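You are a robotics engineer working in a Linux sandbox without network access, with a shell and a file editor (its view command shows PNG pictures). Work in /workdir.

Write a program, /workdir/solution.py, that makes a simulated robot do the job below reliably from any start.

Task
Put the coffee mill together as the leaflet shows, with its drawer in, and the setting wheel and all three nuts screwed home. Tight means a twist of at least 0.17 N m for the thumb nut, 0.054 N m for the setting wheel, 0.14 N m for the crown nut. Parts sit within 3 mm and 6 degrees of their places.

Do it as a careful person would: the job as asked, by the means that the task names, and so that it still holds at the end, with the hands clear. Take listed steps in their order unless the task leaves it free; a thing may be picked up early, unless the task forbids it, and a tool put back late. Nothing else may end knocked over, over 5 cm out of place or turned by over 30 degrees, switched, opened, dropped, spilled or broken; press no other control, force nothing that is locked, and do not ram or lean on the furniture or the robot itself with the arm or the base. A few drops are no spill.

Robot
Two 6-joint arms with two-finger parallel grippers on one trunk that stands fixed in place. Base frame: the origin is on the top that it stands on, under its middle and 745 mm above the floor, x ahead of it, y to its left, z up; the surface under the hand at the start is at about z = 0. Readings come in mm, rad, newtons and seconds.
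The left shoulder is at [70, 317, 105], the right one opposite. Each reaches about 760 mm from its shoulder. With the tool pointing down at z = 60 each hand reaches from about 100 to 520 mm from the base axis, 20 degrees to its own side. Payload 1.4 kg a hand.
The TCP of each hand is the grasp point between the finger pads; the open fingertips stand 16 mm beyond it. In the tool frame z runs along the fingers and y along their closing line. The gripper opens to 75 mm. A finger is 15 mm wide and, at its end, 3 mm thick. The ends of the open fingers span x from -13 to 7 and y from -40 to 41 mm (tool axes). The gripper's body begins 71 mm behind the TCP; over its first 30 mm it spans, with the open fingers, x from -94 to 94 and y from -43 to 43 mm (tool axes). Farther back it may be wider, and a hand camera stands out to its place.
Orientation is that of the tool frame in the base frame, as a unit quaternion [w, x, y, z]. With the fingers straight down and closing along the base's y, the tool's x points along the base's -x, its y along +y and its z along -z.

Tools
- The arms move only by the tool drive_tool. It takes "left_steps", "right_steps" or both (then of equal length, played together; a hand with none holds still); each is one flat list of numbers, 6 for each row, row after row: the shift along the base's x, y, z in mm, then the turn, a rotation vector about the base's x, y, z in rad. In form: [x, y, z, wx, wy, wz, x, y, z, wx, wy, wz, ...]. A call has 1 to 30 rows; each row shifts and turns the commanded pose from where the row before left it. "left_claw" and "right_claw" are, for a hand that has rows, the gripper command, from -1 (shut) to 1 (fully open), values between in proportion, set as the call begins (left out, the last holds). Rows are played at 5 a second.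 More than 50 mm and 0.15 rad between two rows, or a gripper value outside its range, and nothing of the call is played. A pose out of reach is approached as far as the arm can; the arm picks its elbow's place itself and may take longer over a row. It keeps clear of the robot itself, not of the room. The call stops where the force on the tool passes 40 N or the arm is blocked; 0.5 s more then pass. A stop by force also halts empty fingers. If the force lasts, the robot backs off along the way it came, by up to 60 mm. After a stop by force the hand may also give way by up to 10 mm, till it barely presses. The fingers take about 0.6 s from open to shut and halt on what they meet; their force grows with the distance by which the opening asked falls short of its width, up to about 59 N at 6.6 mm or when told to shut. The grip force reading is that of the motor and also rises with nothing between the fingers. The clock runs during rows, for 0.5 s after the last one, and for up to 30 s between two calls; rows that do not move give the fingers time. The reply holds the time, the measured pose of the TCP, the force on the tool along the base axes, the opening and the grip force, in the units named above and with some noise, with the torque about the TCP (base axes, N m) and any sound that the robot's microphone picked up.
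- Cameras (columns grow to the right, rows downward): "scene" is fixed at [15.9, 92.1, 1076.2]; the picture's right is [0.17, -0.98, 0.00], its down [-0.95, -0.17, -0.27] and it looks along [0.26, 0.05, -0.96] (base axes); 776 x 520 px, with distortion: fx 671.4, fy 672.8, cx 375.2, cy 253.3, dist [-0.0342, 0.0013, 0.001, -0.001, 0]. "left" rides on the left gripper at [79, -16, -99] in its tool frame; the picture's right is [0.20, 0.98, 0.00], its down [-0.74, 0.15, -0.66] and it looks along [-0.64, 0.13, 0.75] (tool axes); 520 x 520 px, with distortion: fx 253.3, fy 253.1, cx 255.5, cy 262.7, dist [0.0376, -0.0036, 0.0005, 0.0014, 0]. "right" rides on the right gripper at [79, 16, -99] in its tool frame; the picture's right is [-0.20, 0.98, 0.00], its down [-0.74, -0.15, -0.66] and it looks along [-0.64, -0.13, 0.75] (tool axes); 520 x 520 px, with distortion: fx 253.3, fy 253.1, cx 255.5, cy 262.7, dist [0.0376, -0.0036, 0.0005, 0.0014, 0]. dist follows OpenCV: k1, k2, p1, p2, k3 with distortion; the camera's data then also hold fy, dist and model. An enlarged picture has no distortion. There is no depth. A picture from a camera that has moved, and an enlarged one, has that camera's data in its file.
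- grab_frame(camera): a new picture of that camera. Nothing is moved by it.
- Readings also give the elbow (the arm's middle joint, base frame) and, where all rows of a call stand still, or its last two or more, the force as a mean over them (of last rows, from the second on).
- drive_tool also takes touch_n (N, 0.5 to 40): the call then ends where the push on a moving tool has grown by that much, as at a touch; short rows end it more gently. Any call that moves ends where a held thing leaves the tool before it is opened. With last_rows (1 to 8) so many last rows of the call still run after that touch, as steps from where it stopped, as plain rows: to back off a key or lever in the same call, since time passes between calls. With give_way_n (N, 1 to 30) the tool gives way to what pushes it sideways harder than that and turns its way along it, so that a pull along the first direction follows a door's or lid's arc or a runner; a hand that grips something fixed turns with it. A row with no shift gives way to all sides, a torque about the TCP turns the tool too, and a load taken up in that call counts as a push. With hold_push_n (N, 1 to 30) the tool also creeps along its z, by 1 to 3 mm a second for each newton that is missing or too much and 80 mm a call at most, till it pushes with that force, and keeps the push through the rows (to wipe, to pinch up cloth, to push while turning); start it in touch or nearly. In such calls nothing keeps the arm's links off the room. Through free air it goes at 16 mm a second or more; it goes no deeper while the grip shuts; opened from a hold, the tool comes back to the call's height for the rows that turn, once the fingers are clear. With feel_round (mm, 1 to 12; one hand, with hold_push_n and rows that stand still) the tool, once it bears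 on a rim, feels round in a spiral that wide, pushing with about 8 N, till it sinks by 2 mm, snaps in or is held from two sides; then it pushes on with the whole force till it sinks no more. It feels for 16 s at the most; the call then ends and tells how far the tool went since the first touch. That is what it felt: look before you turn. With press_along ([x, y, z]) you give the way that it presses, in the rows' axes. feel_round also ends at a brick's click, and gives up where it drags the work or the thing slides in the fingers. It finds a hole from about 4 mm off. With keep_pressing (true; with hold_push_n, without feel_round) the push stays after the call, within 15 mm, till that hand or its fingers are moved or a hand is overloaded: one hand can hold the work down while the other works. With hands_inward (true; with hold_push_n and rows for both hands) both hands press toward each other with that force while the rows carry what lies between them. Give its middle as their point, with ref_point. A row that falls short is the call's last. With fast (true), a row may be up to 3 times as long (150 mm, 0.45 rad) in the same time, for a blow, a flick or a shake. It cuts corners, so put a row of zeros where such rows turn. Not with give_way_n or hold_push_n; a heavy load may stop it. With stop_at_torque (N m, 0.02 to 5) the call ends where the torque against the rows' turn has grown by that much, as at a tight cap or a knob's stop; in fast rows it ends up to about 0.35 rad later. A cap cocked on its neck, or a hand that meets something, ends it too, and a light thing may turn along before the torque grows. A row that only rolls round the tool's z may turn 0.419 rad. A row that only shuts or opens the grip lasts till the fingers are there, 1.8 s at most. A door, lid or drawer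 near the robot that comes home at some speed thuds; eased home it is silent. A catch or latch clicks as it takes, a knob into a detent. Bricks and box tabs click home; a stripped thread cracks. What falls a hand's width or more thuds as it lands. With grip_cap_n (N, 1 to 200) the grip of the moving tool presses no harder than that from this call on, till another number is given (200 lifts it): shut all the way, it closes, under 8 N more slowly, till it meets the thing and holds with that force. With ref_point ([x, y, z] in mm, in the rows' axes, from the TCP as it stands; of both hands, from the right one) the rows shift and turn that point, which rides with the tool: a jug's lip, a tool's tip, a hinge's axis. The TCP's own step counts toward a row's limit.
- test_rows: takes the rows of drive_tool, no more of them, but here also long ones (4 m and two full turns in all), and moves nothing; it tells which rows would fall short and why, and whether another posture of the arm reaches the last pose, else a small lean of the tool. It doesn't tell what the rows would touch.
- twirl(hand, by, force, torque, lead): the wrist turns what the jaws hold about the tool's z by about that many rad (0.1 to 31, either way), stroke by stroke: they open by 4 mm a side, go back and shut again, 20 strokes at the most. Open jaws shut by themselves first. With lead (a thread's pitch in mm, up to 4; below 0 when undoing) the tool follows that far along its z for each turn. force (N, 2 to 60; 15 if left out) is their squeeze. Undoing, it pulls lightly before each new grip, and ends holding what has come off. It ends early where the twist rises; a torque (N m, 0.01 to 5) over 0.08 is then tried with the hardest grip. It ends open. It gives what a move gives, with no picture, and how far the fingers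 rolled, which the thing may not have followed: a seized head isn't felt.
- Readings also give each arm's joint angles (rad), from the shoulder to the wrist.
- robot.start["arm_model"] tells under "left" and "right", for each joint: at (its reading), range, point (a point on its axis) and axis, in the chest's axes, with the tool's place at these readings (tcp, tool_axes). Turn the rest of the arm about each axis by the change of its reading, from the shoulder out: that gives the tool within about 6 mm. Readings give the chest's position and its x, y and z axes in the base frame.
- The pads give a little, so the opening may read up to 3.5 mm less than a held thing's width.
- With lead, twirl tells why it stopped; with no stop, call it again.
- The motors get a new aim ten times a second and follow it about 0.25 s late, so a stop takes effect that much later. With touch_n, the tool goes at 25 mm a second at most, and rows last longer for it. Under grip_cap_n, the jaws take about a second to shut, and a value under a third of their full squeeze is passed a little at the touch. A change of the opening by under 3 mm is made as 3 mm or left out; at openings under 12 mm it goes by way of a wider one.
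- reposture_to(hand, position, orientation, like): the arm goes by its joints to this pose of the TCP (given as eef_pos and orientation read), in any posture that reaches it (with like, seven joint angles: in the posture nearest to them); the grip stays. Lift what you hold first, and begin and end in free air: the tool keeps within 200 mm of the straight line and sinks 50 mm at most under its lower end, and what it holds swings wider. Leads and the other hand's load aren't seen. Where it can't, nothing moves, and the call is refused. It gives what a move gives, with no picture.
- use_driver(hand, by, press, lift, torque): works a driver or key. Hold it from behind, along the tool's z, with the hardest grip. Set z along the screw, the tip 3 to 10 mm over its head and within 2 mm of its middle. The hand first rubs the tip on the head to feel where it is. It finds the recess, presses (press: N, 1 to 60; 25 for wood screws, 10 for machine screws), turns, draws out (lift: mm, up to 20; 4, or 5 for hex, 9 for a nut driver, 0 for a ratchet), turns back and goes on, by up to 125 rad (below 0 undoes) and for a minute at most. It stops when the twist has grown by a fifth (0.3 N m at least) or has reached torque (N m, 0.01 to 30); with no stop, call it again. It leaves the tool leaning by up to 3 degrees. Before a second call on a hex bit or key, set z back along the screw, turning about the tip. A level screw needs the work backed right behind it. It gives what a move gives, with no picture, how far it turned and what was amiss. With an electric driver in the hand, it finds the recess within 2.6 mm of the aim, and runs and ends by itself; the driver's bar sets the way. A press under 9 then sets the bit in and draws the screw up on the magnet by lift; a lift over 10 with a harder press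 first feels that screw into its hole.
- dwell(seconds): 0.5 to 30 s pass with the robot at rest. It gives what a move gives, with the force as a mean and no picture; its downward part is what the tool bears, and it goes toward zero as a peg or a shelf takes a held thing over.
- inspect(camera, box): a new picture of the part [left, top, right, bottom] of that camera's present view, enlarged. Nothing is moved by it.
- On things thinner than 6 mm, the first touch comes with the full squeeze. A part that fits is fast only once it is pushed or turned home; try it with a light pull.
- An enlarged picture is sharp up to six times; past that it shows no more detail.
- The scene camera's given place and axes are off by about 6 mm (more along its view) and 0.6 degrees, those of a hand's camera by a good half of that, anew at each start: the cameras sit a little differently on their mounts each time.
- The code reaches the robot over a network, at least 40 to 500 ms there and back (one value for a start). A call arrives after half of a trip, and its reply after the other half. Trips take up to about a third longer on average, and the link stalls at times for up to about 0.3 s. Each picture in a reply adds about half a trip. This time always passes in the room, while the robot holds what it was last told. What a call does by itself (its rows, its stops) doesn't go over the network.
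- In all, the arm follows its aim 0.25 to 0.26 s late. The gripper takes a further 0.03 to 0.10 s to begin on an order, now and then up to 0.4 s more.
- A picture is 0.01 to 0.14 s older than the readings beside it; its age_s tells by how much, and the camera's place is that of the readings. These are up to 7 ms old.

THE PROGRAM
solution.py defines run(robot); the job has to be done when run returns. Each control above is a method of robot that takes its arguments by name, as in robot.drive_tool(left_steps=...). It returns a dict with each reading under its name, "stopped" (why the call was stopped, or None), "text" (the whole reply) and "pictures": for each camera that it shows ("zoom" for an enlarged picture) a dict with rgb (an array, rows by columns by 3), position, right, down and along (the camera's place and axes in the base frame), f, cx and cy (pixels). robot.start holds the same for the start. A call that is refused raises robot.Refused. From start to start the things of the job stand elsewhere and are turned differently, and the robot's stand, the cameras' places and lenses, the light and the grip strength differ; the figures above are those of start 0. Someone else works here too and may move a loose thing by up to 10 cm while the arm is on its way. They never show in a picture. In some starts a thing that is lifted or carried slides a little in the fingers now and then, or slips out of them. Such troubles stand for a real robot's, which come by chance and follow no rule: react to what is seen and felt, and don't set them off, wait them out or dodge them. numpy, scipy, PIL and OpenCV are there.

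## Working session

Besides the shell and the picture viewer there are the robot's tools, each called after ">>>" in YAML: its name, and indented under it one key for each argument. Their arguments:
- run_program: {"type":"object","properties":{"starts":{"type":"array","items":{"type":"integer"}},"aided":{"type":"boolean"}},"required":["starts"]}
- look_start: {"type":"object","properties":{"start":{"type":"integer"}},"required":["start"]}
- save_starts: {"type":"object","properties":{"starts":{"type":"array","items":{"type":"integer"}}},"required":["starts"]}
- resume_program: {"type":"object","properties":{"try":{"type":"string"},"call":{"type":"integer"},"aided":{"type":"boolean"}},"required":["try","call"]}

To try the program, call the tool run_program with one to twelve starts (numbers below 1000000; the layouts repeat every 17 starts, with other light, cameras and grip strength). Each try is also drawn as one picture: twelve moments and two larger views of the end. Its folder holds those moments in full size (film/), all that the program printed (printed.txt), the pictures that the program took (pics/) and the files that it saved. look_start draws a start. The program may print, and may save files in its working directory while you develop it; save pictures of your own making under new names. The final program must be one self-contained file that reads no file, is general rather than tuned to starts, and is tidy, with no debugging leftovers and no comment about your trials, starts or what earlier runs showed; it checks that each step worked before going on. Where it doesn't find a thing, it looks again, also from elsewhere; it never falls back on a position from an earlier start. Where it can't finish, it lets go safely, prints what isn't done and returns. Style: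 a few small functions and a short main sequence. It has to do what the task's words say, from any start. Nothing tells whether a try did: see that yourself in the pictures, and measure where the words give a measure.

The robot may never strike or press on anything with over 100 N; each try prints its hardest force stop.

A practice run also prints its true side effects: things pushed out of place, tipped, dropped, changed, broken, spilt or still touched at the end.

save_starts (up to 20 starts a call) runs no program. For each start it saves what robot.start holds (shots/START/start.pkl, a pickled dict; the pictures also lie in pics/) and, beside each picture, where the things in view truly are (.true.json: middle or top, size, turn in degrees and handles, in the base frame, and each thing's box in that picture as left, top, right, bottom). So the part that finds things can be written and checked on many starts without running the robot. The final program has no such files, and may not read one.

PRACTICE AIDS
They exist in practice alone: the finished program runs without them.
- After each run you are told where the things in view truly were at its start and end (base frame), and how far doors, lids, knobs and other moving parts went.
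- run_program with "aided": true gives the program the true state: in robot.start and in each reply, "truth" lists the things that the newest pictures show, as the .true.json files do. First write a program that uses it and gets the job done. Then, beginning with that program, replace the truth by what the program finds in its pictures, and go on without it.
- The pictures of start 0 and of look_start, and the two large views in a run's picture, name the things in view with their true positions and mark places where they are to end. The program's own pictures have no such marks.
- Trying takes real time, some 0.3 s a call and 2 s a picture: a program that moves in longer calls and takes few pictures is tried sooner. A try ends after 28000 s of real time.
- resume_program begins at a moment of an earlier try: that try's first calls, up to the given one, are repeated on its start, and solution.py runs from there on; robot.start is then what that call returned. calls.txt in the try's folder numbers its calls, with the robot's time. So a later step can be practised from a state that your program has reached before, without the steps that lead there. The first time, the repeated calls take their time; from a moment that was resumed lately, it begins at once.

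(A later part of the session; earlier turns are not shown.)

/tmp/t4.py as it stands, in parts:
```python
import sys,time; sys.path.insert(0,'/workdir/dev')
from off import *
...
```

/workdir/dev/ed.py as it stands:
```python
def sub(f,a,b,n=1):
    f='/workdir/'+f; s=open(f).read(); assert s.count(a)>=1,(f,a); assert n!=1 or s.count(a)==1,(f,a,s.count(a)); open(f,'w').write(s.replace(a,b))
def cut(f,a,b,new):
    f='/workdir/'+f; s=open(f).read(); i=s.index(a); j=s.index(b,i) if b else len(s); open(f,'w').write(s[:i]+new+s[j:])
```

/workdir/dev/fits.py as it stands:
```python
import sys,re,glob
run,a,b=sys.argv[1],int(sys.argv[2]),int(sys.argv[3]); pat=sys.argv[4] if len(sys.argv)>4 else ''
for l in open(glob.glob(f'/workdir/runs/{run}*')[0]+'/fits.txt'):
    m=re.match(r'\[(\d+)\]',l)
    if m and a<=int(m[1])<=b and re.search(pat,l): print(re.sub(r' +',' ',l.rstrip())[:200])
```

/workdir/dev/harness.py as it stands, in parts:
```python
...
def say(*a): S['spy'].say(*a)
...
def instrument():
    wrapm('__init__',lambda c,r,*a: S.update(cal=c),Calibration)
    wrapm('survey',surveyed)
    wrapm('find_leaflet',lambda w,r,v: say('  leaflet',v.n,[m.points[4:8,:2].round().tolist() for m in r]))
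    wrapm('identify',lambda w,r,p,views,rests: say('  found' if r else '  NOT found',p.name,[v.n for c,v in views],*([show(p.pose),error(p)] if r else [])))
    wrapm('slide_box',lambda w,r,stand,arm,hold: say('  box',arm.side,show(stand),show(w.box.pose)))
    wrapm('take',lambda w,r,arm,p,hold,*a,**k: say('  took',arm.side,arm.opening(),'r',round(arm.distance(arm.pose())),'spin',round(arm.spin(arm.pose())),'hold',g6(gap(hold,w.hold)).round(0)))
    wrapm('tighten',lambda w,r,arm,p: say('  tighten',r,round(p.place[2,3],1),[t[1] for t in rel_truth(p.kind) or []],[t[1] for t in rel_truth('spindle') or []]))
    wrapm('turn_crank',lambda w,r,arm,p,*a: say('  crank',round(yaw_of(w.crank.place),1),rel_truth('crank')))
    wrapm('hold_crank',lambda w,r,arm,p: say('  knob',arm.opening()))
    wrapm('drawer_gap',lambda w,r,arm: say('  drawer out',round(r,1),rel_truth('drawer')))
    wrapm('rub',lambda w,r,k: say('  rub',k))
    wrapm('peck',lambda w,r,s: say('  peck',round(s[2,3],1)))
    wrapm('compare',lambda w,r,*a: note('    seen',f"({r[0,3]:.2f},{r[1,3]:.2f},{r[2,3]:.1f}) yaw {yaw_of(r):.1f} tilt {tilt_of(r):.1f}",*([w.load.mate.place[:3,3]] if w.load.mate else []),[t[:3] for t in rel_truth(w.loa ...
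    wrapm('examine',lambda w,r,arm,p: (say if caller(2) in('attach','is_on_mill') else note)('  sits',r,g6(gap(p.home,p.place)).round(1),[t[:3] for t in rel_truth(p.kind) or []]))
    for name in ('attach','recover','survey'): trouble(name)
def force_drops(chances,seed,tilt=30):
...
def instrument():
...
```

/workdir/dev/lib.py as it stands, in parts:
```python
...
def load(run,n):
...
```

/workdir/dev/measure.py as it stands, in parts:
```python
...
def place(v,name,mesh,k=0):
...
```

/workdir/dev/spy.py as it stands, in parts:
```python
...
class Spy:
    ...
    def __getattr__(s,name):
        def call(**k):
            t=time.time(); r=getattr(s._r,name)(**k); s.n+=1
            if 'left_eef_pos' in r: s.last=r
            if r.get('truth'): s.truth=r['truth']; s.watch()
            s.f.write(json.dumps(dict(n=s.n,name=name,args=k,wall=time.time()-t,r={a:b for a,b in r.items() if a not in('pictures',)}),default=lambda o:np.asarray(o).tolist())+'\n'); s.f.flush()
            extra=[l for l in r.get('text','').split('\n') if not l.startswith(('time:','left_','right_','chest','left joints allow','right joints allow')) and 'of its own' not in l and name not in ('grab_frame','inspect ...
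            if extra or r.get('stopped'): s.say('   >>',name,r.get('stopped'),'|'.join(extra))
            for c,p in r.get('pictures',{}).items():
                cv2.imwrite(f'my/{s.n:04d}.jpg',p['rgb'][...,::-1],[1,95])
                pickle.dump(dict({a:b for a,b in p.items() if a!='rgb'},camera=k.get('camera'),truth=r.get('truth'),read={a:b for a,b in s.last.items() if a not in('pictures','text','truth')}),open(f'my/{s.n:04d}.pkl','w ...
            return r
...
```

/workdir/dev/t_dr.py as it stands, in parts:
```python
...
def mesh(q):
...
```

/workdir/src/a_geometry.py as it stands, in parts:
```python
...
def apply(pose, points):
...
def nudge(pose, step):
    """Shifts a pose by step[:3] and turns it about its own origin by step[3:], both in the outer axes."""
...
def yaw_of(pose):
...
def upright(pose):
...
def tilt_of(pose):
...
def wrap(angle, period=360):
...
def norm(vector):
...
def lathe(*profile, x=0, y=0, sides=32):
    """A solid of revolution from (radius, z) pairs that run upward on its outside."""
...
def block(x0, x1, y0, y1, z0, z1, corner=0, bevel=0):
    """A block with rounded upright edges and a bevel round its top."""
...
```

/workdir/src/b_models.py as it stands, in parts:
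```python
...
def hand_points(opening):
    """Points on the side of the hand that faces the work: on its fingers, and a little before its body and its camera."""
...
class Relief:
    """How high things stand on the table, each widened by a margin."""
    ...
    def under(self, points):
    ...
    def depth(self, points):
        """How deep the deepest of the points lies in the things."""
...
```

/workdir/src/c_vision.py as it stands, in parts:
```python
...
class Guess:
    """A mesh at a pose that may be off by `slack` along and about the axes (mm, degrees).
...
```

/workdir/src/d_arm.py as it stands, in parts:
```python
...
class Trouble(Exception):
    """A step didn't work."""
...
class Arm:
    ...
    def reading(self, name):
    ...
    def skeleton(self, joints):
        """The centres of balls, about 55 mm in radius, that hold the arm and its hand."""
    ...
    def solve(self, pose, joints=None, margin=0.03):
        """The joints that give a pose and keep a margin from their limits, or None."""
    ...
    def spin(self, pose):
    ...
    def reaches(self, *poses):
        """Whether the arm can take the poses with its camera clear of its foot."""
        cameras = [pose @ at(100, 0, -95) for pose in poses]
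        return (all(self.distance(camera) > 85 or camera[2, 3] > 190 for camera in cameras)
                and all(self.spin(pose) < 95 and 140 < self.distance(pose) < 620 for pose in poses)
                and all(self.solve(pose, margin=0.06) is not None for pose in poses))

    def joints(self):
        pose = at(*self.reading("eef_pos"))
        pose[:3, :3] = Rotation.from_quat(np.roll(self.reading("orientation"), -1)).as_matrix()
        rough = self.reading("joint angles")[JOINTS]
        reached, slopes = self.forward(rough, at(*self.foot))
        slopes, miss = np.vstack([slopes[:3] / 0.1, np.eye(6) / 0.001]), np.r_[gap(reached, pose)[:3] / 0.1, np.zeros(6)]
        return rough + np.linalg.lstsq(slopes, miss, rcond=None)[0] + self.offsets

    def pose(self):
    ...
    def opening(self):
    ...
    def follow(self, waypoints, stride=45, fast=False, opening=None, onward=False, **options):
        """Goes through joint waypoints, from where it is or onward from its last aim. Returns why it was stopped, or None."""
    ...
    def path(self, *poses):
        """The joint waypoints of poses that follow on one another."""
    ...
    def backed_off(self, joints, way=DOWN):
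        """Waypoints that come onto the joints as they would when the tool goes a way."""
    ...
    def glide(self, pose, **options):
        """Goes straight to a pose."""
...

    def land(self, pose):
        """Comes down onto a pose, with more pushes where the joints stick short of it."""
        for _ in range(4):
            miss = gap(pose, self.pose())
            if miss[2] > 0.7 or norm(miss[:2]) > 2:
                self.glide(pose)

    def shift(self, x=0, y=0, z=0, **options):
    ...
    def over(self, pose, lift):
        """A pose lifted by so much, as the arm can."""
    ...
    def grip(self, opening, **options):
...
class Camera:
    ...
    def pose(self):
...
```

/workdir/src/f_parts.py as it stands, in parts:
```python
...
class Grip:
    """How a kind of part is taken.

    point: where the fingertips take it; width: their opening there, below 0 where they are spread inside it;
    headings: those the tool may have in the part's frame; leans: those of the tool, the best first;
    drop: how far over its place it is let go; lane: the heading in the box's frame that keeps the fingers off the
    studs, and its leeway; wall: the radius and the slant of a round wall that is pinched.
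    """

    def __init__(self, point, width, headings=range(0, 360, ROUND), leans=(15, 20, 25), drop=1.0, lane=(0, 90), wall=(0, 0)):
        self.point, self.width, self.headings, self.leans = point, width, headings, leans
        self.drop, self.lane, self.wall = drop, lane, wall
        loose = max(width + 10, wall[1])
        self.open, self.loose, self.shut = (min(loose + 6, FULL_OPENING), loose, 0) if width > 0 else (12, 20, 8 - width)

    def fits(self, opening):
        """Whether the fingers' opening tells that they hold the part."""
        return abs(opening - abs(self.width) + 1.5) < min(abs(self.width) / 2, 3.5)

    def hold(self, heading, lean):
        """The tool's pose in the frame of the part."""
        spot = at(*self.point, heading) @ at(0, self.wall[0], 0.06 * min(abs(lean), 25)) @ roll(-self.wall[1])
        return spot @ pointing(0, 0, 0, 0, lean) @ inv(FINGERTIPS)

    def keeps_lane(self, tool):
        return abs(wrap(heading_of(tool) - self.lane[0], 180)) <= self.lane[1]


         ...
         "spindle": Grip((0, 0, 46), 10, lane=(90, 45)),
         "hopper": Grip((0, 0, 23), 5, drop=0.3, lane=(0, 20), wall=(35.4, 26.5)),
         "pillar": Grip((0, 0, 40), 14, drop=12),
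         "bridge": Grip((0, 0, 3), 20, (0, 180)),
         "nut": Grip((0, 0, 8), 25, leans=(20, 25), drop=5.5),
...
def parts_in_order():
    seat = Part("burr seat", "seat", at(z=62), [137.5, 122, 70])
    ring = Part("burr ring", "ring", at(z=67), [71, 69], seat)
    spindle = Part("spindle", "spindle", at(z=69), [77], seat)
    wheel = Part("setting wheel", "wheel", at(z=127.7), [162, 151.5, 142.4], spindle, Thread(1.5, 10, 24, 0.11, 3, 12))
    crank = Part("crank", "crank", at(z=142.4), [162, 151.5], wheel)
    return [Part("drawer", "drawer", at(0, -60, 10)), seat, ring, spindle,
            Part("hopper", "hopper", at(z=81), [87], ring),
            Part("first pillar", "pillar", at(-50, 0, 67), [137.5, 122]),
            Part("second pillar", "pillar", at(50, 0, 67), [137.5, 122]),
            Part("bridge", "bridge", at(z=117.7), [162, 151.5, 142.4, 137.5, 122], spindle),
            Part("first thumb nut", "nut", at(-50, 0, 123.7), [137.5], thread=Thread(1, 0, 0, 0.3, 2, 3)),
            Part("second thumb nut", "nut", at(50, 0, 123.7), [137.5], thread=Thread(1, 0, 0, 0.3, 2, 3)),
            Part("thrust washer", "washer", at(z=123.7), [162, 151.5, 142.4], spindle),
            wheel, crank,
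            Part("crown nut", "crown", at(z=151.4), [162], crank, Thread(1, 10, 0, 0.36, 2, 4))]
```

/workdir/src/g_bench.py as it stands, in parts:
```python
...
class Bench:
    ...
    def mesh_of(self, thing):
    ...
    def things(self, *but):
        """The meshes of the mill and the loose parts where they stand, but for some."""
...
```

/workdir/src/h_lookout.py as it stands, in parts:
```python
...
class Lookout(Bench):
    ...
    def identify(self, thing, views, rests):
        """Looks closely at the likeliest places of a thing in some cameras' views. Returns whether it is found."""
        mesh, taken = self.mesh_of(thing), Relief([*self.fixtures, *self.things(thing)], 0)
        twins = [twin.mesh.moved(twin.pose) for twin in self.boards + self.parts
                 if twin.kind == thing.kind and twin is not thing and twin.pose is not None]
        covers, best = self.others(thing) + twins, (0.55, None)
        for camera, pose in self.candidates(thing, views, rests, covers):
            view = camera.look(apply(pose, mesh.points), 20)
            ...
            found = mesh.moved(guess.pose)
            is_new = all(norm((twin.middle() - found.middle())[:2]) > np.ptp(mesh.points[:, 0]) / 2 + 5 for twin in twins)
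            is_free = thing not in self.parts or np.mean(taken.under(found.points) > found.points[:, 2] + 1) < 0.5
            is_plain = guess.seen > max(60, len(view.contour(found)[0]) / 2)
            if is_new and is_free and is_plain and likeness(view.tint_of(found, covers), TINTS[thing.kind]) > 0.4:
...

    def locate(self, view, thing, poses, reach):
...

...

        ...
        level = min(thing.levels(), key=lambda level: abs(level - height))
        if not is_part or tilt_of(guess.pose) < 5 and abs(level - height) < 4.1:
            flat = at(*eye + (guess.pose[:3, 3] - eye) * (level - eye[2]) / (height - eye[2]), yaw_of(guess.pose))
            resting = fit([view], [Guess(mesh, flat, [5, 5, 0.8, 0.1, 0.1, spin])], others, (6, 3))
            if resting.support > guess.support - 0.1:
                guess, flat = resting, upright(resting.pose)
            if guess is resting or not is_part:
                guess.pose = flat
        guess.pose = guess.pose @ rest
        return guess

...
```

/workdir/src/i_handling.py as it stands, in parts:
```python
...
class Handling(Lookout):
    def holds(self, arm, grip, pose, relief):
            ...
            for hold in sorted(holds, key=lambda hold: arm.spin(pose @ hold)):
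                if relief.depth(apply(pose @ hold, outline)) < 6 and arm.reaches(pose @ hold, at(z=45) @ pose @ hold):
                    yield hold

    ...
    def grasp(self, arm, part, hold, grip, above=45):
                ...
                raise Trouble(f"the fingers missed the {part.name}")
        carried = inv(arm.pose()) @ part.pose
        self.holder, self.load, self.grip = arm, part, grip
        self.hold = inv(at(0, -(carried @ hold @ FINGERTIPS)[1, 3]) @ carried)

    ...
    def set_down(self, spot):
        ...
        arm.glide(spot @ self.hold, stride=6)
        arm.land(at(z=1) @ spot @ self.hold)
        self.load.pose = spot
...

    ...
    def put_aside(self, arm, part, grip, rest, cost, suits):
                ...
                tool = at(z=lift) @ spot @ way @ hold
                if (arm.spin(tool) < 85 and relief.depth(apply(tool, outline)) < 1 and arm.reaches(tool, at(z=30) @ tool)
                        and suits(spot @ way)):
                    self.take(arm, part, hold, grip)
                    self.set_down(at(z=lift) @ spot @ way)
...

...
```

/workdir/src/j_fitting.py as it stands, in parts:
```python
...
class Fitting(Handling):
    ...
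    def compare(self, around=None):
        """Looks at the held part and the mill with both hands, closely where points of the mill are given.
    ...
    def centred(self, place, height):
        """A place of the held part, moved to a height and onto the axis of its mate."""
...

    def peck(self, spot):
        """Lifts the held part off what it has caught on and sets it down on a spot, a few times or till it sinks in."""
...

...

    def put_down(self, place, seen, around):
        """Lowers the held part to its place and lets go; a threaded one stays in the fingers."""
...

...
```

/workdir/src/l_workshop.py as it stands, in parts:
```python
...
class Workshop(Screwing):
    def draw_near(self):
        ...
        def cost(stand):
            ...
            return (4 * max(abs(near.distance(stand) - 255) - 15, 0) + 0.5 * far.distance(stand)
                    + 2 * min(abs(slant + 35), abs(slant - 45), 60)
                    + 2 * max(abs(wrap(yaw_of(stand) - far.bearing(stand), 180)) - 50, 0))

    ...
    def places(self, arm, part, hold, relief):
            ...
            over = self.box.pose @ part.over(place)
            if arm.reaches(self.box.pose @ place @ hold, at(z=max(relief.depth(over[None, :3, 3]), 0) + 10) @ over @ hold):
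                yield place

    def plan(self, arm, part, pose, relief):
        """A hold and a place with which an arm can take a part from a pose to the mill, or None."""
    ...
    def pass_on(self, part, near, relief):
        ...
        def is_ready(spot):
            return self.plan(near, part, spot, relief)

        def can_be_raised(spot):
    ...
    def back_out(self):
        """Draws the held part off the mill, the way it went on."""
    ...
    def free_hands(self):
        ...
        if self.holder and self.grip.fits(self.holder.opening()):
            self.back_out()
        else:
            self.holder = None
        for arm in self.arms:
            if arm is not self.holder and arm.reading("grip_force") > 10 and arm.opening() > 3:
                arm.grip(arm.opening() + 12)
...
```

```bash
cd /workdir && cp -r src /tmp/src_c12 && cat > /tmp/p1.py <<'E'
import sys; sys.path.insert(0,'/workdir/dev')
from ed import *
J='src/j_fitting.py'
cut(J,'    def peck(self, spot):','    def put_down(','''    def peck(self, spot, lift):
        """Lifts the held part off what it has caught on and sets it down on a spot, a few times or till it sinks in."""
        arm = self.holder
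        for _ in range(3):
            held = arm.pose() @ inv(self.hold)
            if held[2, 3] < spot[2, 3] - 1.2:
                break
            tool = nudge(held, 0.6 * gap(held, spot) * [1, 1, 0, 1, 1, 1]) @ self.hold
            lifted, down = arm.path(at(z=lift) @ tool, tool)
            arm.follow([lifted, *arm.backed_off(lifted), down], stride=7)

    def rub(self, round_, push):
        """Leans on the held part by so much more, and moves it to and fro over the ledge that it rests on."""
        arm, held = self.holder, self.holder.pose() @ inv(self.hold)
        twist = np.radians(min(4 + 4 * round_, 20) if self.load.kind in ("hopper", "crank") else 1 + round_ / 5)
        for heading, lower in ((55 * round_, at(z=-push)), (55 * round_ + 90, at())):
            step = np.r_[(8 + round_ / 2) * at(yaw=heading)[:3, 0], 0, 0, twist]
            start = arm.pose() @ inv(self.hold)
            if start[2, 3] > held[2, 3] - 1.2:
                arm.follow(arm.path(*[lower @ nudge(start, way * step) @ self.hold for way in (1, -1, 0)]), stride=5)

    def lower(self, place, seen, around):
        """Lowers the held part to its place. Where it catches it is pecked, or rubbed if a shaft keeps it from straying."""
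        part, end, stalls = self.load, place[2, 3] + self.load.grip.drop, 0
        aimed = lowest = seen[2, 3]
        while (height := seen[2, 3]) > max(end + 1.5, place[2, 3] + 2.3 * (stalls > 3)):
            if stalls > 12:
                raise Trouble(f"the {part.name} doesn't go down")
            ledge = max((entry for entry in part.entries if entry < height + 1.2), default=-99)
            miss = gap(seen, self.centred(place, height)) * [1, 1, 0, 1, 1, part.symmetry > ROUND]
            if height - aimed < 3 + (stalls > 2) * 4 or not stalls and height > ledge + 1.2:
                bottom = max(end - 2, height - 20, ledge - 5 if height < ledge + 7 else ledge + 3) - stalls
                self.holder.glide(self.box.pose @ at(z=bottom - aimed) @ nudge(seen, 0.5 * miss) @ self.hold, stride=10)
                aimed = bottom
            elif height < (135 if part.kind == "bridge" else part.entries[0] - 2.5) and stalls % 4 != 3:
                self.rub(stalls, push := 2 * (height - aimed < 16))
                aimed -= push
            else:
                aside = 0.12 * max(stalls - 2, 0) * at(yaw=137 * stalls)[:3, 0]
                wiggle = wrap(yaw_of(place) - yaw_of(seen) + (0, 0, 11, -11)[stalls % 4]) * (part.kind == "ring")
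                self.peck(self.box.pose @ at(*aside) @ nudge(seen, miss) @ at(yaw=wiggle), height - aimed + 7)
            seen = self.compare(around)
            stalls, lowest = stalls + 1 if seen[2, 3] > lowest - 1 else 0, min(lowest, seen[2, 3])
        if height - aimed > 7:
            self.holder.shift(z=height - aimed - 5)
        return seen

''')
F='src/f_parts.py'
sub(F,'''    studs, and its leeway; wall: the radius and the slant of a round wall that is pinched.''','''    studs, and its leeway; wall: the radius and the slant of a round wall that is pinched, and how far that turns it.''')
sub(F,'''leans=(15, 20, 25), drop=1.0, lane=(0, 90), wall=(0, 0)):''','''leans=(15, 20, 25), drop=1, lane=(0, 90), wall=(0, 0, 0)):''')
sub(F,'wall=(35.4, 26.5))','wall=(35.4, 26.5, 4))')
sub(F,'at(z=81), [87], ring)','at(z=81), [88, 84], ring)')
sub(F,'Grip((0, 0, 3), 20, (0, 180)),','Grip((0, 0, 3), 20, (0, 180), (15, 20, 25, 30, 35)),')
I='src/i_handling.py'
sub(I,'carried = inv(arm.pose()) @ part.pose\n','carried = inv(arm.pose()) @ part.pose @ at(yaw=grip.wall[2])\n')
sub(I,'''                if relief.depth(apply(pose @ hold, outline)) < 6 and arm.reaches(pose @ hold, at(z=45) @ pose @ hold):
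''','''                if relief.depth(apply(pose @ hold, outline)) < 6 and arm.gets_down_to(pose @ hold, 45):
''')
sub(I,'''                if (arm.spin(tool) < 85 and relief.depth(apply(tool, outline)) < 1 and arm.reaches(tool, at(z=30) @ tool)
                        and suits(spot @ way)):
''','''                if (arm.spin(tool) < 100 and relief.depth(apply(tool, outline)) < 1 and arm.gets_down_to(tool, 30)
                        and suits(spot @ way)):
''')
sub(I,'arm.land(at(z=1) @ spot @ self.hold)','arm.land(at(z=1) @ spot @ self.hold, force=7)')
D='src/d_arm.py'
sub(D,'self.spin(pose) < 95 and','self.spin(pose) < 105 and')
sub(D,'''    def joints(self):
''','''    def gets_down_to(self, pose, above):
        """Whether the arm can come down onto a pose from so far above it, clear of the trunk and not behind it."""
        if not self.reaches(pose, at(z=above) @ pose):
            return False
        x, y, _ = self.skeleton(self.solve(pose)).T
        return np.hypot(x, y).min() > 80 and not any((x < 0) & (abs(y) < 200))

    def joints(self):
''')
sub(D,'''    def land(self, pose):
        """Comes down onto a pose, with more pushes where the joints stick short of it."""
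        for _ in range(4):
            miss = gap(pose, self.pose())
            if miss[2] > 0.7 or norm(miss[:2]) > 2:
''','''    def land(self, pose, force=np.inf):
        """Comes down onto a pose, with more pushes where the joints stick short of it, up to a force."""
        for _ in range(4):
            miss = gap(pose, self.pose())
            if (miss[2] > 0.7 or norm(miss[:2]) > 2) and self.reading("force")[2] < force:
''')
L='src/l_workshop.py'
sub(L,'''                    + 2 * min(abs(slant + 35), abs(slant - 45), 60)
''','''                    + 2 * min(abs(slant + 35), abs(slant - 45), 60) + 10 * max(abs(wrap(slant, 180)) - 48, 0)
''')
sub(L,'at(z=max(relief.depth(over[None, :3, 3]), 0) + 10) @ over @ hold','at(z=max(relief.depth(over[None, :3, 3]) + 10, 0)) @ over @ hold')
sub(L,'''            return self.plan(near, part, spot, relief)
''','''            return all(self.plan(near, part, nudge(spot, np.radians([0, 0, 0, 0, 0, yaw])), relief) for yaw in (0, -6, 6))
''')
sub(L,'''            self.back_out()
        else:
            self.holder = None
''','''            self.back_out()
        elif self.holder:
            lost = self.holder.pose() @ inv(self.hold)
            self.load.pose, self.holder = at(*lost[:2, 3], 0, yaw_of(lost)), None
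''')
H='src/h_lookout.py'
cut(H,'        if not is_part or tilt_of(guess.pose) < 5','        guess.pose = guess.pose @ rest','''        flat = at(*eye + (guess.pose[:3, 3] - eye) * (level - eye[2]) / (height - eye[2]), yaw_of(guess.pose))
        resting = fit([view], [Guess(mesh, flat, [5, 5, 0.8, 0.1, 0.1, spin])], others, (6, 3))
        if resting.support > guess.support - 0.1:
            guess, flat = resting, upright(resting.pose)
        if guess is resting or not is_part:
            guess.pose = flat
''')
sub(H,'''        mesh, taken = self.mesh_of(thing), Relief([*self.fixtures, *self.things(thing)], 0)
''','''        mesh, taken = self.mesh_of(thing), [Relief(self.fixtures, 15), Relief([TRUNK, *self.things(thing)], 0)]
''')
sub(H,'''np.mean(taken.under(found.points) > found.points[:, 2] + 1) < 0.5
''','''all(np.mean(relief.under(found.points) > found.points[:, 2] + 1) < 0.5
                                                     for relief in taken)
''')
sub('dev/spy.py',"t=time.time(); r=getattr","if s.n>2600: s.say('CALL CAP'); raise SystemExit\n            t=time.time(); r=getattr")
sub('dev/harness.py',"lambda w,r,k: say('  rub',k))","lambda w,r,k,p: say('  rub',k))")
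sub('dev/harness.py',"lambda w,r,s: say('  peck'","lambda w,r,s,l: say('  peck'")
E
python3 /tmp/p1.py && cat dev/lib.py && python3 -c "
import sys; sys.path.insert(0,'dev'); import harness" && cat /tmp/t4.py; awk 'length>130' src/*.py
```

```text
import glob as _g
for _f in sorted(_g.glob('/workdir/src/*.py')): exec(compile(open(_f).read(),_f,'exec'))
import pickle,json,glob,sys,os
np.set_printoptions(precision=2,suppress=True,linewidth=200)
def load(run,n):
    d=glob.glob(f'/workdir/runs/{run}*')[0]
    p=pickle.load(open(f'{d}/my/{n:04d}.pkl','rb')); p['rgb']=cv2.imread(f'{d}/my/{n:04d}.jpg')[...,::-1].copy()
    v=View(p,Camera.pose_of(p)); v.p=p; v.name=f'{run[:3]}/{n}'; return v
def draw(v,meshes,others=(),im=None,col=(0,255,255),spacing=5):
    im=v.rgb[...,::-1].copy() if im is None else im
    for m in meshes:
        P,_=v.contour(m,[o for o in list(meshes)+list(others) if o is not m],spacing)
        for u in v.pixels(P): cv2.circle(im,tuple(int(x) for x in np.rint(u*16)),10,col,-1,cv2.LINE_AA,4)
    return im
def mont(name,g,cols=3):
    H=max(i.shape[0] for i in g); W=max(i.shape[1] for i in g)
    g=[np.pad(i,((0,H-i.shape[0]),(0,W-i.shape[1]),(0,0))) for i in g]
    while len(g)%cols: g.append(np.zeros_like(g[0]))
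    cv2.imwrite(f'/workdir/v/{name}.png',np.vstack([np.hstack(g[i:i+cols]) for i in range(0,len(g),cols)]))
def show(T): return f"({T[0,3]:.1f},{T[1,3]:.1f},{T[2,3]:.1f} yaw {yaw_of(T):.1f} tilt {tilt_of(T):.1f})"
def g6(e): return np.r_[e[:3],np.degrees(e[3:])].round(2)
import sys,time; sys.path.insert(0,'/workdir/dev')
from off import *
rng=np.random.default_rng(int(sys.argv[2]))
PREV={'burr ring':'burr_seat','spindle':'burr_ring','hopper':'spindle','first pillar':'hopper','first thumb nut':'bridge','thrust washer':'second_thumb_nut','setting wheel':'thrust_washer','crank':'setting_wheel','crown nut':'crank'}
def lean(T): return round(np.degrees(np.arcsin(T[:3,2]@at(yaw=heading_of(T))[:3,0])))
for name,tag in PREV.items():
    w,n=state(f'051_start{sys.argv[1]}',tag); p=next(p for p in w.parts if p.name==name); first=p.pose
    b=min(w.boards,key=lambda b:norm(b.pose[:2,3]-first[:2,3])); first=at(*first[:3,3],yaw_of(b.pose)) if p.symmetry==ROUND else first
    log=[]
    def take(arm,part,hold,grip): w.hold=hold; w.a=arm; log.append(f'{arm.side[0]} take[l{lean(part.pose@hold)} s{arm.spin(part.pose@hold):.0f} r{arm.distance(part.pose@hold):.0f}]')
    def set_down(spot): log.append(f'put[({spot[0,3]:.0f},{spot[1,3]:.0f},{spot[2,3]:.0f}) t{tilt_of(spot):.0f} l{lean(spot@w.hold)} s{w.a.spin(spot@w.hold):.0f}]')
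    w.take,w.set_down=take,set_down
    for rest in [None]+p.rests[1:]*2:
        if rest is None: p.pose=first
        else:
            R=w.relief(5,p)
            while True:
                T=at(*(first[:2,3]*.6+w.box.pose[:2,3]*.4+rng.uniform(-110,110,2)),0,rng.uniform(0,360))@rest; u=R.under(apply(T,p.mesh.points))
                if u.max()<12 and u.max()==u.min(): break
            p.pose=at(z=u.max())@T
        log.clear(); t=time.time(); s=show(p.pose)
        try: pl=w.fetch(p); T=w.box.pose@pl@w.hold; log.append(f'mill[l{lean(T)} s{w.a.spin(T):.0f}]')
        except Trouble as e: log.append('FAIL '+str(e))
        print(name[-6:],s,*log,f'{time.time()-t:.0f}s',flush=True)
    "seat": block(-60.8, 60.8, -30.8, 30.8, 0, 5, 5.5) + lathe((30.5, 4), (30.5, 5), (30.5, 9), (28.3, 9), (26.3, 7), (26.3, 5), (0, 5))
        outline = np.vstack([apply(goal, hand_points(arm.opening())), apply(self.box.pose @ over, [*part.mesh.points, (0, 0, 0)])])
```

```bash
cd /workdir && for r in runs/051* runs/053*; do python3 - <<E
import re
txt=open('$r/out.txt').read()
marks=[(int(m[1]),m[2]) for m in re.finditer(r'\[(\d+) t=\d+\] == (.*) cpu',txt)]+[(10**9,'')]
fits=[(int(m[1]),float(m[2])) for m in re.finditer(r'\[(\d+)\]\s+seen \([-\d.]+,[-\d.]+,([\d.]+)\)',open('$r/fits.txt').read())]
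o=[]
for (a,n),(b,_) in zip(marks,marks[1:]):
    if n in('crown nut','setting wheel','first thumb nut'): o.append(n[:5]+':'+' '.join(f'{z:.1f}' for k,z in [f for f in fits if a<=f[0]<b][-4:]))
print('$r'[5:],' | '.join(o))
E
done
```

```text
051_start136 
051_start137 
051_start138 first:142.7 142.1 134.7 129.4 | setti:157.6 147.2 137.9 133.0 | crown:177.2 166.6 167.7 157.8
051_start139 
051_start140 first:158.3 143.0 131.9 129.6 | setti:157.8 146.0 137.5 133.0 | crown:179.4 165.6 167.6 158.0
051_start141 
051_start142 first:152.3 141.8 132.1 129.3 | setti:157.4 147.3 138.2 132.9 | crown:177.2 166.8 166.8 157.6
051_start143 first:146.1 142.0 133.9 129.6 | setti:157.4 147.9 138.3 133.2 | crown:170.1 167.0 167.2 157.9
051_start144 first:142.0 138.0 133.3 129.3 | setti:157.0 148.8 140.1 133.0 | crown: | crown: | crown: | crown:
051_start145 first:147.8 142.2 132.2 129.4 | setti:150.6 147.5 137.4 132.9 | crown:166.2 163.9 166.9 158.4
051_start146 first:142.1 143.1 132.2 129.4 | setti:157.1 147.5 138.1 133.0 | crown:159.7 160.1 159.3 156.3
051_start147 
053_start148 first:152.7 143.1 133.8 129.4 | setti:156.5 147.8 138.5 132.9 | crown:179.3 167.6 158.0
053_start149 
053_start150 
053_start151 first:144.9 141.0 133.7 129.6 | setti: | setti:156.9 147.3 139.7 133.0 | crown:159.0 162.8 159.6 158.4
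053_start152 first:153.1 143.1 133.4 129.7 | setti:158.1 147.4 138.8 132.9 | crown:170.8 167.4 167.0 157.8 | crown:
053_start154 first:152.3 142.7 132.9 129.3 | setti: | setti:157.2 146.8 139.6 132.9 | crown:177.2 167.8 158.0
```

```bash
cd /workdir && nproc && (for s in 136 137 138 139 140 141; do OPENBLAS_NUM_THREADS=1 timeout 550 python3 /tmp/t4.py $s $s > /tmp/t4_$s.txt 2>&1 & done; wait); cat /tmp/t4_1{36,37,38,39,40,41}.txt | grep -c . ; grep -h "FAIL\|Error" /tmp/t4_1{36,37,38,39,40,41}.txt | cut -c1-200; cat /tmp/t4_1{36,37,38,39,40,41}.txt | awk '{print $NF}' | sort -n | tail -5
```

```text
2
124
FileNotFoundError: [Errno 2] No such file or directory: '/workdir/runs/051_start136/state_bridge.pkl'
FileNotFoundError: [Errno 2] No such file or directory: '/workdir/runs/051_start137/state_burr_seat.pkl'
crank (318.3,-69.8,20.2 yaw -111.8 tilt 90.0) FAIL the crank is out of reach 1s
crank (406.1,113.4,12.1 yaw -103.6 tilt 90.0) FAIL the crank is out of reach 1s
FileNotFoundError: [Errno 2] No such file or directory: '/workdir/runs/051_start139/state_hopper.pkl'
crank (382.0,-18.7,18.7 yaw -131.5 tilt 90.0) FAIL the crank is out of reach 1s
FileNotFoundError: [Errno 2] No such file or directory: '/workdir/runs/051_start141/state_hopper.pkl'
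13s
13s
14s
22s
25s
```

```bash
cd /workdir && grep -n -A14 "== crown" runs/051_start146/out.txt | head -30 | cut -c1-200; python3 dev/fits.py 051_start146 700 1100 "seen" | tail -12 | cut -c1-160; cat /tmp/t4_138.txt | cut -c1-220
```

```text
110:[1094 t=1916] == crown nut cpu 350
111-[1104 t=1936]   took left 19.9 r 551 spin 1 hold [-1.  2. -2. -1. -1.  0.]
112-[1126 t=1966]   peck 163.0
113-[1129 t=1969]   peck 163.7
114-[1314 t=2279]   crank -21.0 [([0.0, 0.4, 143.0], -21.0, 0, [143.0, 179.0])]
115-[1326 t=2297]   knob 22.9
116-[1331 t=2306]    >> drive_tool stopped in row 8 (left hand): the torque grew by the amount asked; the commanded pose is now the measured one stopped in row 8 (left hand): the torque grew by the am
117-[1340 t=2318]   tighten True 151.1 [-53.0] [-115.0]
118-[1348 t=2325]   sits True [ -0.5   0.    0.6   0.    0.  150. ] [([-0.3, -0.5, 151.5], -52.0, 0)]
119-[1359 t=2339]   crank -0.8 [([0.4, -0.1, 143.0], 1.0, 0, [143.0, 179.0])]
120-[1362 t=2344]   drawer out 0.9 [([0.5, -61.8, 10.8], 0.0, 0, [10.0, 51.0])]
[965] seen (1.42,-0.52,175.4) yaw 164.7 tilt 1.2 [-0.42 0.62 69. ] [([1.9, -0.5, 175.0], 63.0, 1)]
[968] seen (-0.66,0.96,166.8) yaw 164.6 tilt 0.2 [-0.25 0.62 69. ] [([-0.2, 0.5, 167.0], 63.0, 1)]
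[971] seen (-1.33,0.34,157.1) yaw 164.3 tilt 0.2 [-0.34 0.59 69. ] [([-1.2, 0.5, 157.0], 63.0, 1)]
[974] seen (-0.85,0.53,147.5) yaw 164.1 tilt 0.2 [-0.4 0.54 69. ] [([-0.2, 0.5, 147.0], 63.0, 1)]
[977] seen (-0.79,0.61,138.1) yaw 164.2 tilt 0.3 [-0.34 0.52 69. ] [([-0.2, 0.5, 138.0], 62.0, 0)]
[980] seen (-0.66,0.57,133.0) yaw 164.7 tilt 0.1 [-0.57 0.56 69. ] [([-0.2, 0.5, 133.0], 62.0, 0)]
[1075] seen (3.11,-0.48,182.1) yaw 0.1 tilt 1.2 [ -0.24 -0.02 128.5 ] [([3.4, 0.3, 181.0], 0.0, 1)]
[1078] seen (-0.42,-0.55,166.8) yaw 0.0 tilt 0.5 [ -0.38 0.37 128.37] [([-0.6, 0.2, 167.0], 0.0, 1)]
[1081] seen (0.21,0.79,166.4) yaw -0.4 tilt 0.3 [ -0.49 0.51 128.34] [([0.4, 1.2, 166.0], 0.0, 0)]
[1084] seen (-1.37,0.31,157.7) yaw -0.3 tilt 0.0 [ -0.45 0.46 128.34] [([-1.6, 0.2, 157.0], 0.0, 0)]
[1087] seen (-1.17,1.06,148.1) yaw -0.3 tilt 0.1 [ -0.61 0.62 128.43] [([-0.6, 1.2, 148.0], 0.0, 0)]
[1090] seen (-1.13,0.77,143.6) yaw 0.0 tilt 0.3 [ -0.68 0.38 128.38] [([-0.6, 1.2, 143.0], 0.0, 0)]
r ring (397.9,468.8,8.4 yaw 96.0 tilt 0.0) l take[l12 s21 r377] mill[l12 s37] 0s
r ring (358.8,387.3,34.0 yaw -158.2 tilt 90.0) l take[l45 s6 r291] put[(120,540,1) t0 l-45 s72] l take[l12 s14 r247] mill[l12 s37] 3s
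r ring (375.7,251.7,20.0 yaw 0.0 tilt 180.0) l take[l45 s8 r313] put[(135,540,26) t90 l-45 s74] l take[l-40 s102 r246] put[(120,60,0) t0 l50 s14] l take[l12 s14 r247] mill[l12 s37] 12s
r ring (377.0,293.4,26.0 yaw 95.0 tilt 90.0) l take[l0 s86 r316] put[(135,60,26) t90 l0 s45] l take[l45 s46 r237] put[(120,540,1) t0 l-45 s72] l take[l12 s14 r247] mill[l12 s37] 8s
r ring (276.5,289.5,20.0 yaw 0.0 tilt 180.0) l take[l45 s25 r211] put[(135,540,26) t90 l-45 s74] l take[l-40 s102 r246] put[(120,60,0) t0 l50 s14] l take[l12 s14 r247] mill[l12 s37] 13s
pindle (411.0,394.0,22.7 yaw 96.0 tilt 0.0) l take[l15 s9 r362] mill[l15 s23] 0s
pindle (452.8,180.3,16.1 yaw -167.6 tilt 98.0) l take[l-2 s33 r373] put[(135,540,16) t98 l-2 s83] l take[l-33 s95 r241] mill[l65 s24] 7s
pindle (452.4,225.1,16.1 yaw 59.4 tilt 98.0) l take[l17 s64 r416] put[(135,540,16) t98 l17 s68] l take[l-33 s66 r268] mill[l65 s24] 3s
hopper (444.1,-171.9,7.6 yaw 92.6 tilt 0.0) r take[l13 s12 r396] mill[l13 s35] 0s
pillar (397.3,525.4,7.6 yaw 96.0 tilt 0.0) l take[l15 s2 r404] mill[l15 s15] 0s
pillar (300.6,294.9,7.0 yaw -170.1 tilt 90.0) l take[l0 s13 r203] put[(135,60,7) t90 l0 s20] l take[l45 s21 r208] put[(135,540,0) t0 l-45 s75] l take[l15 s13 r250] mill[l15 s15] 4s
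pillar (421.2,290.9,7.0 yaw 90.0 tilt 90.0) l take[l-40 s84 r363] put[(135,60,0) t0 l50 s18] l take[l15 s13 r250] mill[l15 s15] 2s
mb nut (262.7,-149.9,8.4 yaw 92.6 tilt 0.0) l take[l20 s8 r491] mill[l20 s46] 0s
mb nut (235.4,-36.9,20.6 yaw -67.8 tilt 90.0) r take[l45 s58 r308] put[(165,-105,7) t0 l-45 s56] l take[l20 s15 r416] mill[l20 s46] 2s
mb nut (242.8,-74.7,20.1 yaw 0.0 tilt 180.0) r take[l-40 s86 r291] put[(120,0,13) t90 l50 s11] l take[l45 s12 r292] put[(135,540,7) t0 l-45 s75] l take[l20 s13 r249] mill[l20 s46] 4s
mb nut (337.8,-51.1,20.6 yaw -108.0 tilt 90.0) r take[l0 s31 r367] put[(195,-90,12) t90 l0 s59] r take[l45 s60 r242] put[(165,-105,7) t0 l-45 s56] l take[l20 s15 r416] mill[l20 s46] 25s
mb nut (194.2,-139.7,12.0 yaw 0.0 tilt 180.0) r take[l-40 s64 r212] put[(120,0,13) t90 l50 s11] l take[l45 s12 r292] put[(135,540,7) t0 l-45 s75] l take[l20 s13 r249] mill[l20 s46] 4s
washer (274.8,-89.6,16.8 yaw 92.6 tilt 0.0) l take[l15 s49 r444] mill[l15 s8] 0s
 wheel (327.2,-142.0,8.3 yaw 92.6 tilt 0.0) l take[l20 s1 r514] mill[l20 s54] 0s
 wheel (248.3,-58.5,25.1 yaw 151.0 tilt 90.0) r take[l-40 s96 r304] put[(120,0,7) t0 l50 s19] l take[l20 s11 r304] mill[l20 s54] 1s
 wheel (191.7,-19.8,17.0 yaw -179.2 tilt 90.0) r take[l0 s65 r307] put[(195,-90,17) t90 l0 s58] r take[l45 s60 r243] put[(165,-105,9) t0 l-45 s56] l take[l20 s15 r416] mill[l20 s54] 22s
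crank (326.2,-23.3,15.3 yaw 2.2 tilt 0.0) l take[l20 s53 r417] mill[l20 s37] 0s
crank (296.5,-75.5,20.2 yaw 141.0 tilt 90.0) r take[l30 s6 r348] put[(135,-120,12) t90 l30 s25] l take[l45 s34 r354] put[(300,225,0) t0 l-45 s79] l take[l20 s13 r249] mill[l20 s37] 7s
crank (318.3,-69.8,20.2 yaw -111.8 tilt 90.0) FAIL the crank is out of reach 1s
crank (321.8,-61.4,20.2 yaw -96.1 tilt 90.0) r take[l45 s43 r276] put[(120,0,0) t0 l-45 s73] l take[l20 s11 r304] mill[l20 s37] 1s
crank (406.1,113.4,12.1 yaw -103.6 tilt 90.0) FAIL the crank is out of reach 1s
wn nut (329.9,-201.7,8.2 yaw 92.6 tilt 0.0) r take[l20 s13 r285] put[(120,0,0) t0 l20 s19] l take[l20 s11 r304] mill[l20 s53] 2s
wn nut (291.5,-44.4,19.1 yaw 88.9 tilt 90.0) r take[l30 s41 r348] put[(120,0,11) t90 l30 s11] l take[l45 s12 r291] put[(135,540,7) t0 l-45 s75] l take[l20 s13 r249] mill[l20 s53] 3s
wn nut (309.3,-45.9,25.1 yaw 165.4 tilt 160.0) r take[l25 s61 r353] put[(180,-210,15) t90 l-45 s97] r take[l-40 s77 r153] put[(120,0,5) t0 l50 s19] l take[l20 s11 r304] mill[l20 s53] 7s
wn nut (288.3,-40.4,19.1 yaw 98.1 tilt 90.0) r take[l30 s49 r349] put[(120,0,11) t90 l30 s11] l take[l45 s12 r291] put[(135,540,7) t0 l-45 s75] l take[l20 s13 r249] mill[l20 s53] 3s
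wn nut (370.7,-122.5,25.1 yaw -163.0 tilt 160.0) r take[l25 s13 r352] put[(180,-210,15) t90 l-45 s97] r take[l-40 s77 r153] put[(120,0,5) t0 l50 s19] l take[l20 s11 r304] mill[l20 s53] 7s
```

```bash
cd /workdir && cat > /tmp/p2.py <<'E'
import sys; sys.path.insert(0,'/workdir/dev')
from ed import *
sub('src/b_models.py','''    "seat": block(-60.8, 60.8, -30.8, 30.8, 0, 5, 5.5) + lathe((30.5, 4), (30.5, 5), (30.5, 9), (28.3, 9), (26.3, 7), (26.3, 5), (0, 5))
''','''    "seat": block(-60.8, 60.8, -30.8, 30.8, 0, 5, 5.5)
    + lathe((30.5, 4), (30.5, 5), (30.5, 9), (28.3, 9), (26.3, 7), (26.3, 5), (0, 5))
''')
sub('src/j_fitting.py','''        outline = np.vstack([apply(goal, hand_points(arm.opening())), apply(self.box.pose @ over, [*part.mesh.points, (0, 0, 0)])])
''','''        outline = apply(self.box.pose @ over, [*apply(self.hold, hand_points(arm.opening())), *part.mesh.points, (0, 0, 0)])
''')
E
python3 /tmp/p2.py && cat > solution.py <<'E'
import os; os.environ['OPENBLAS_NUM_THREADS']='1'
import sys; sys.path.insert(0,'/workdir/dev')
from harness import *
cv2.setNumThreads(1)
def run(robot):
    instrument()
    force_drops(dict(drawer=.1,seat=.1,ring=.12,spindle=.12,hopper=.1,pillar=.08,bridge=.15,nut=.1,washer=.15,wheel=.15,crank=.15,crown=.15),int(abs(robot.start['left_eef_pos'][0]*1000+robot.start['right_eef_pos'][1]*10)))
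    try: lib.run(start(robot))
    except SystemExit: pass
    except Exception: say(traceback.format_exc())
E
python3 -c "import solution"
```

```text
(no output)
```

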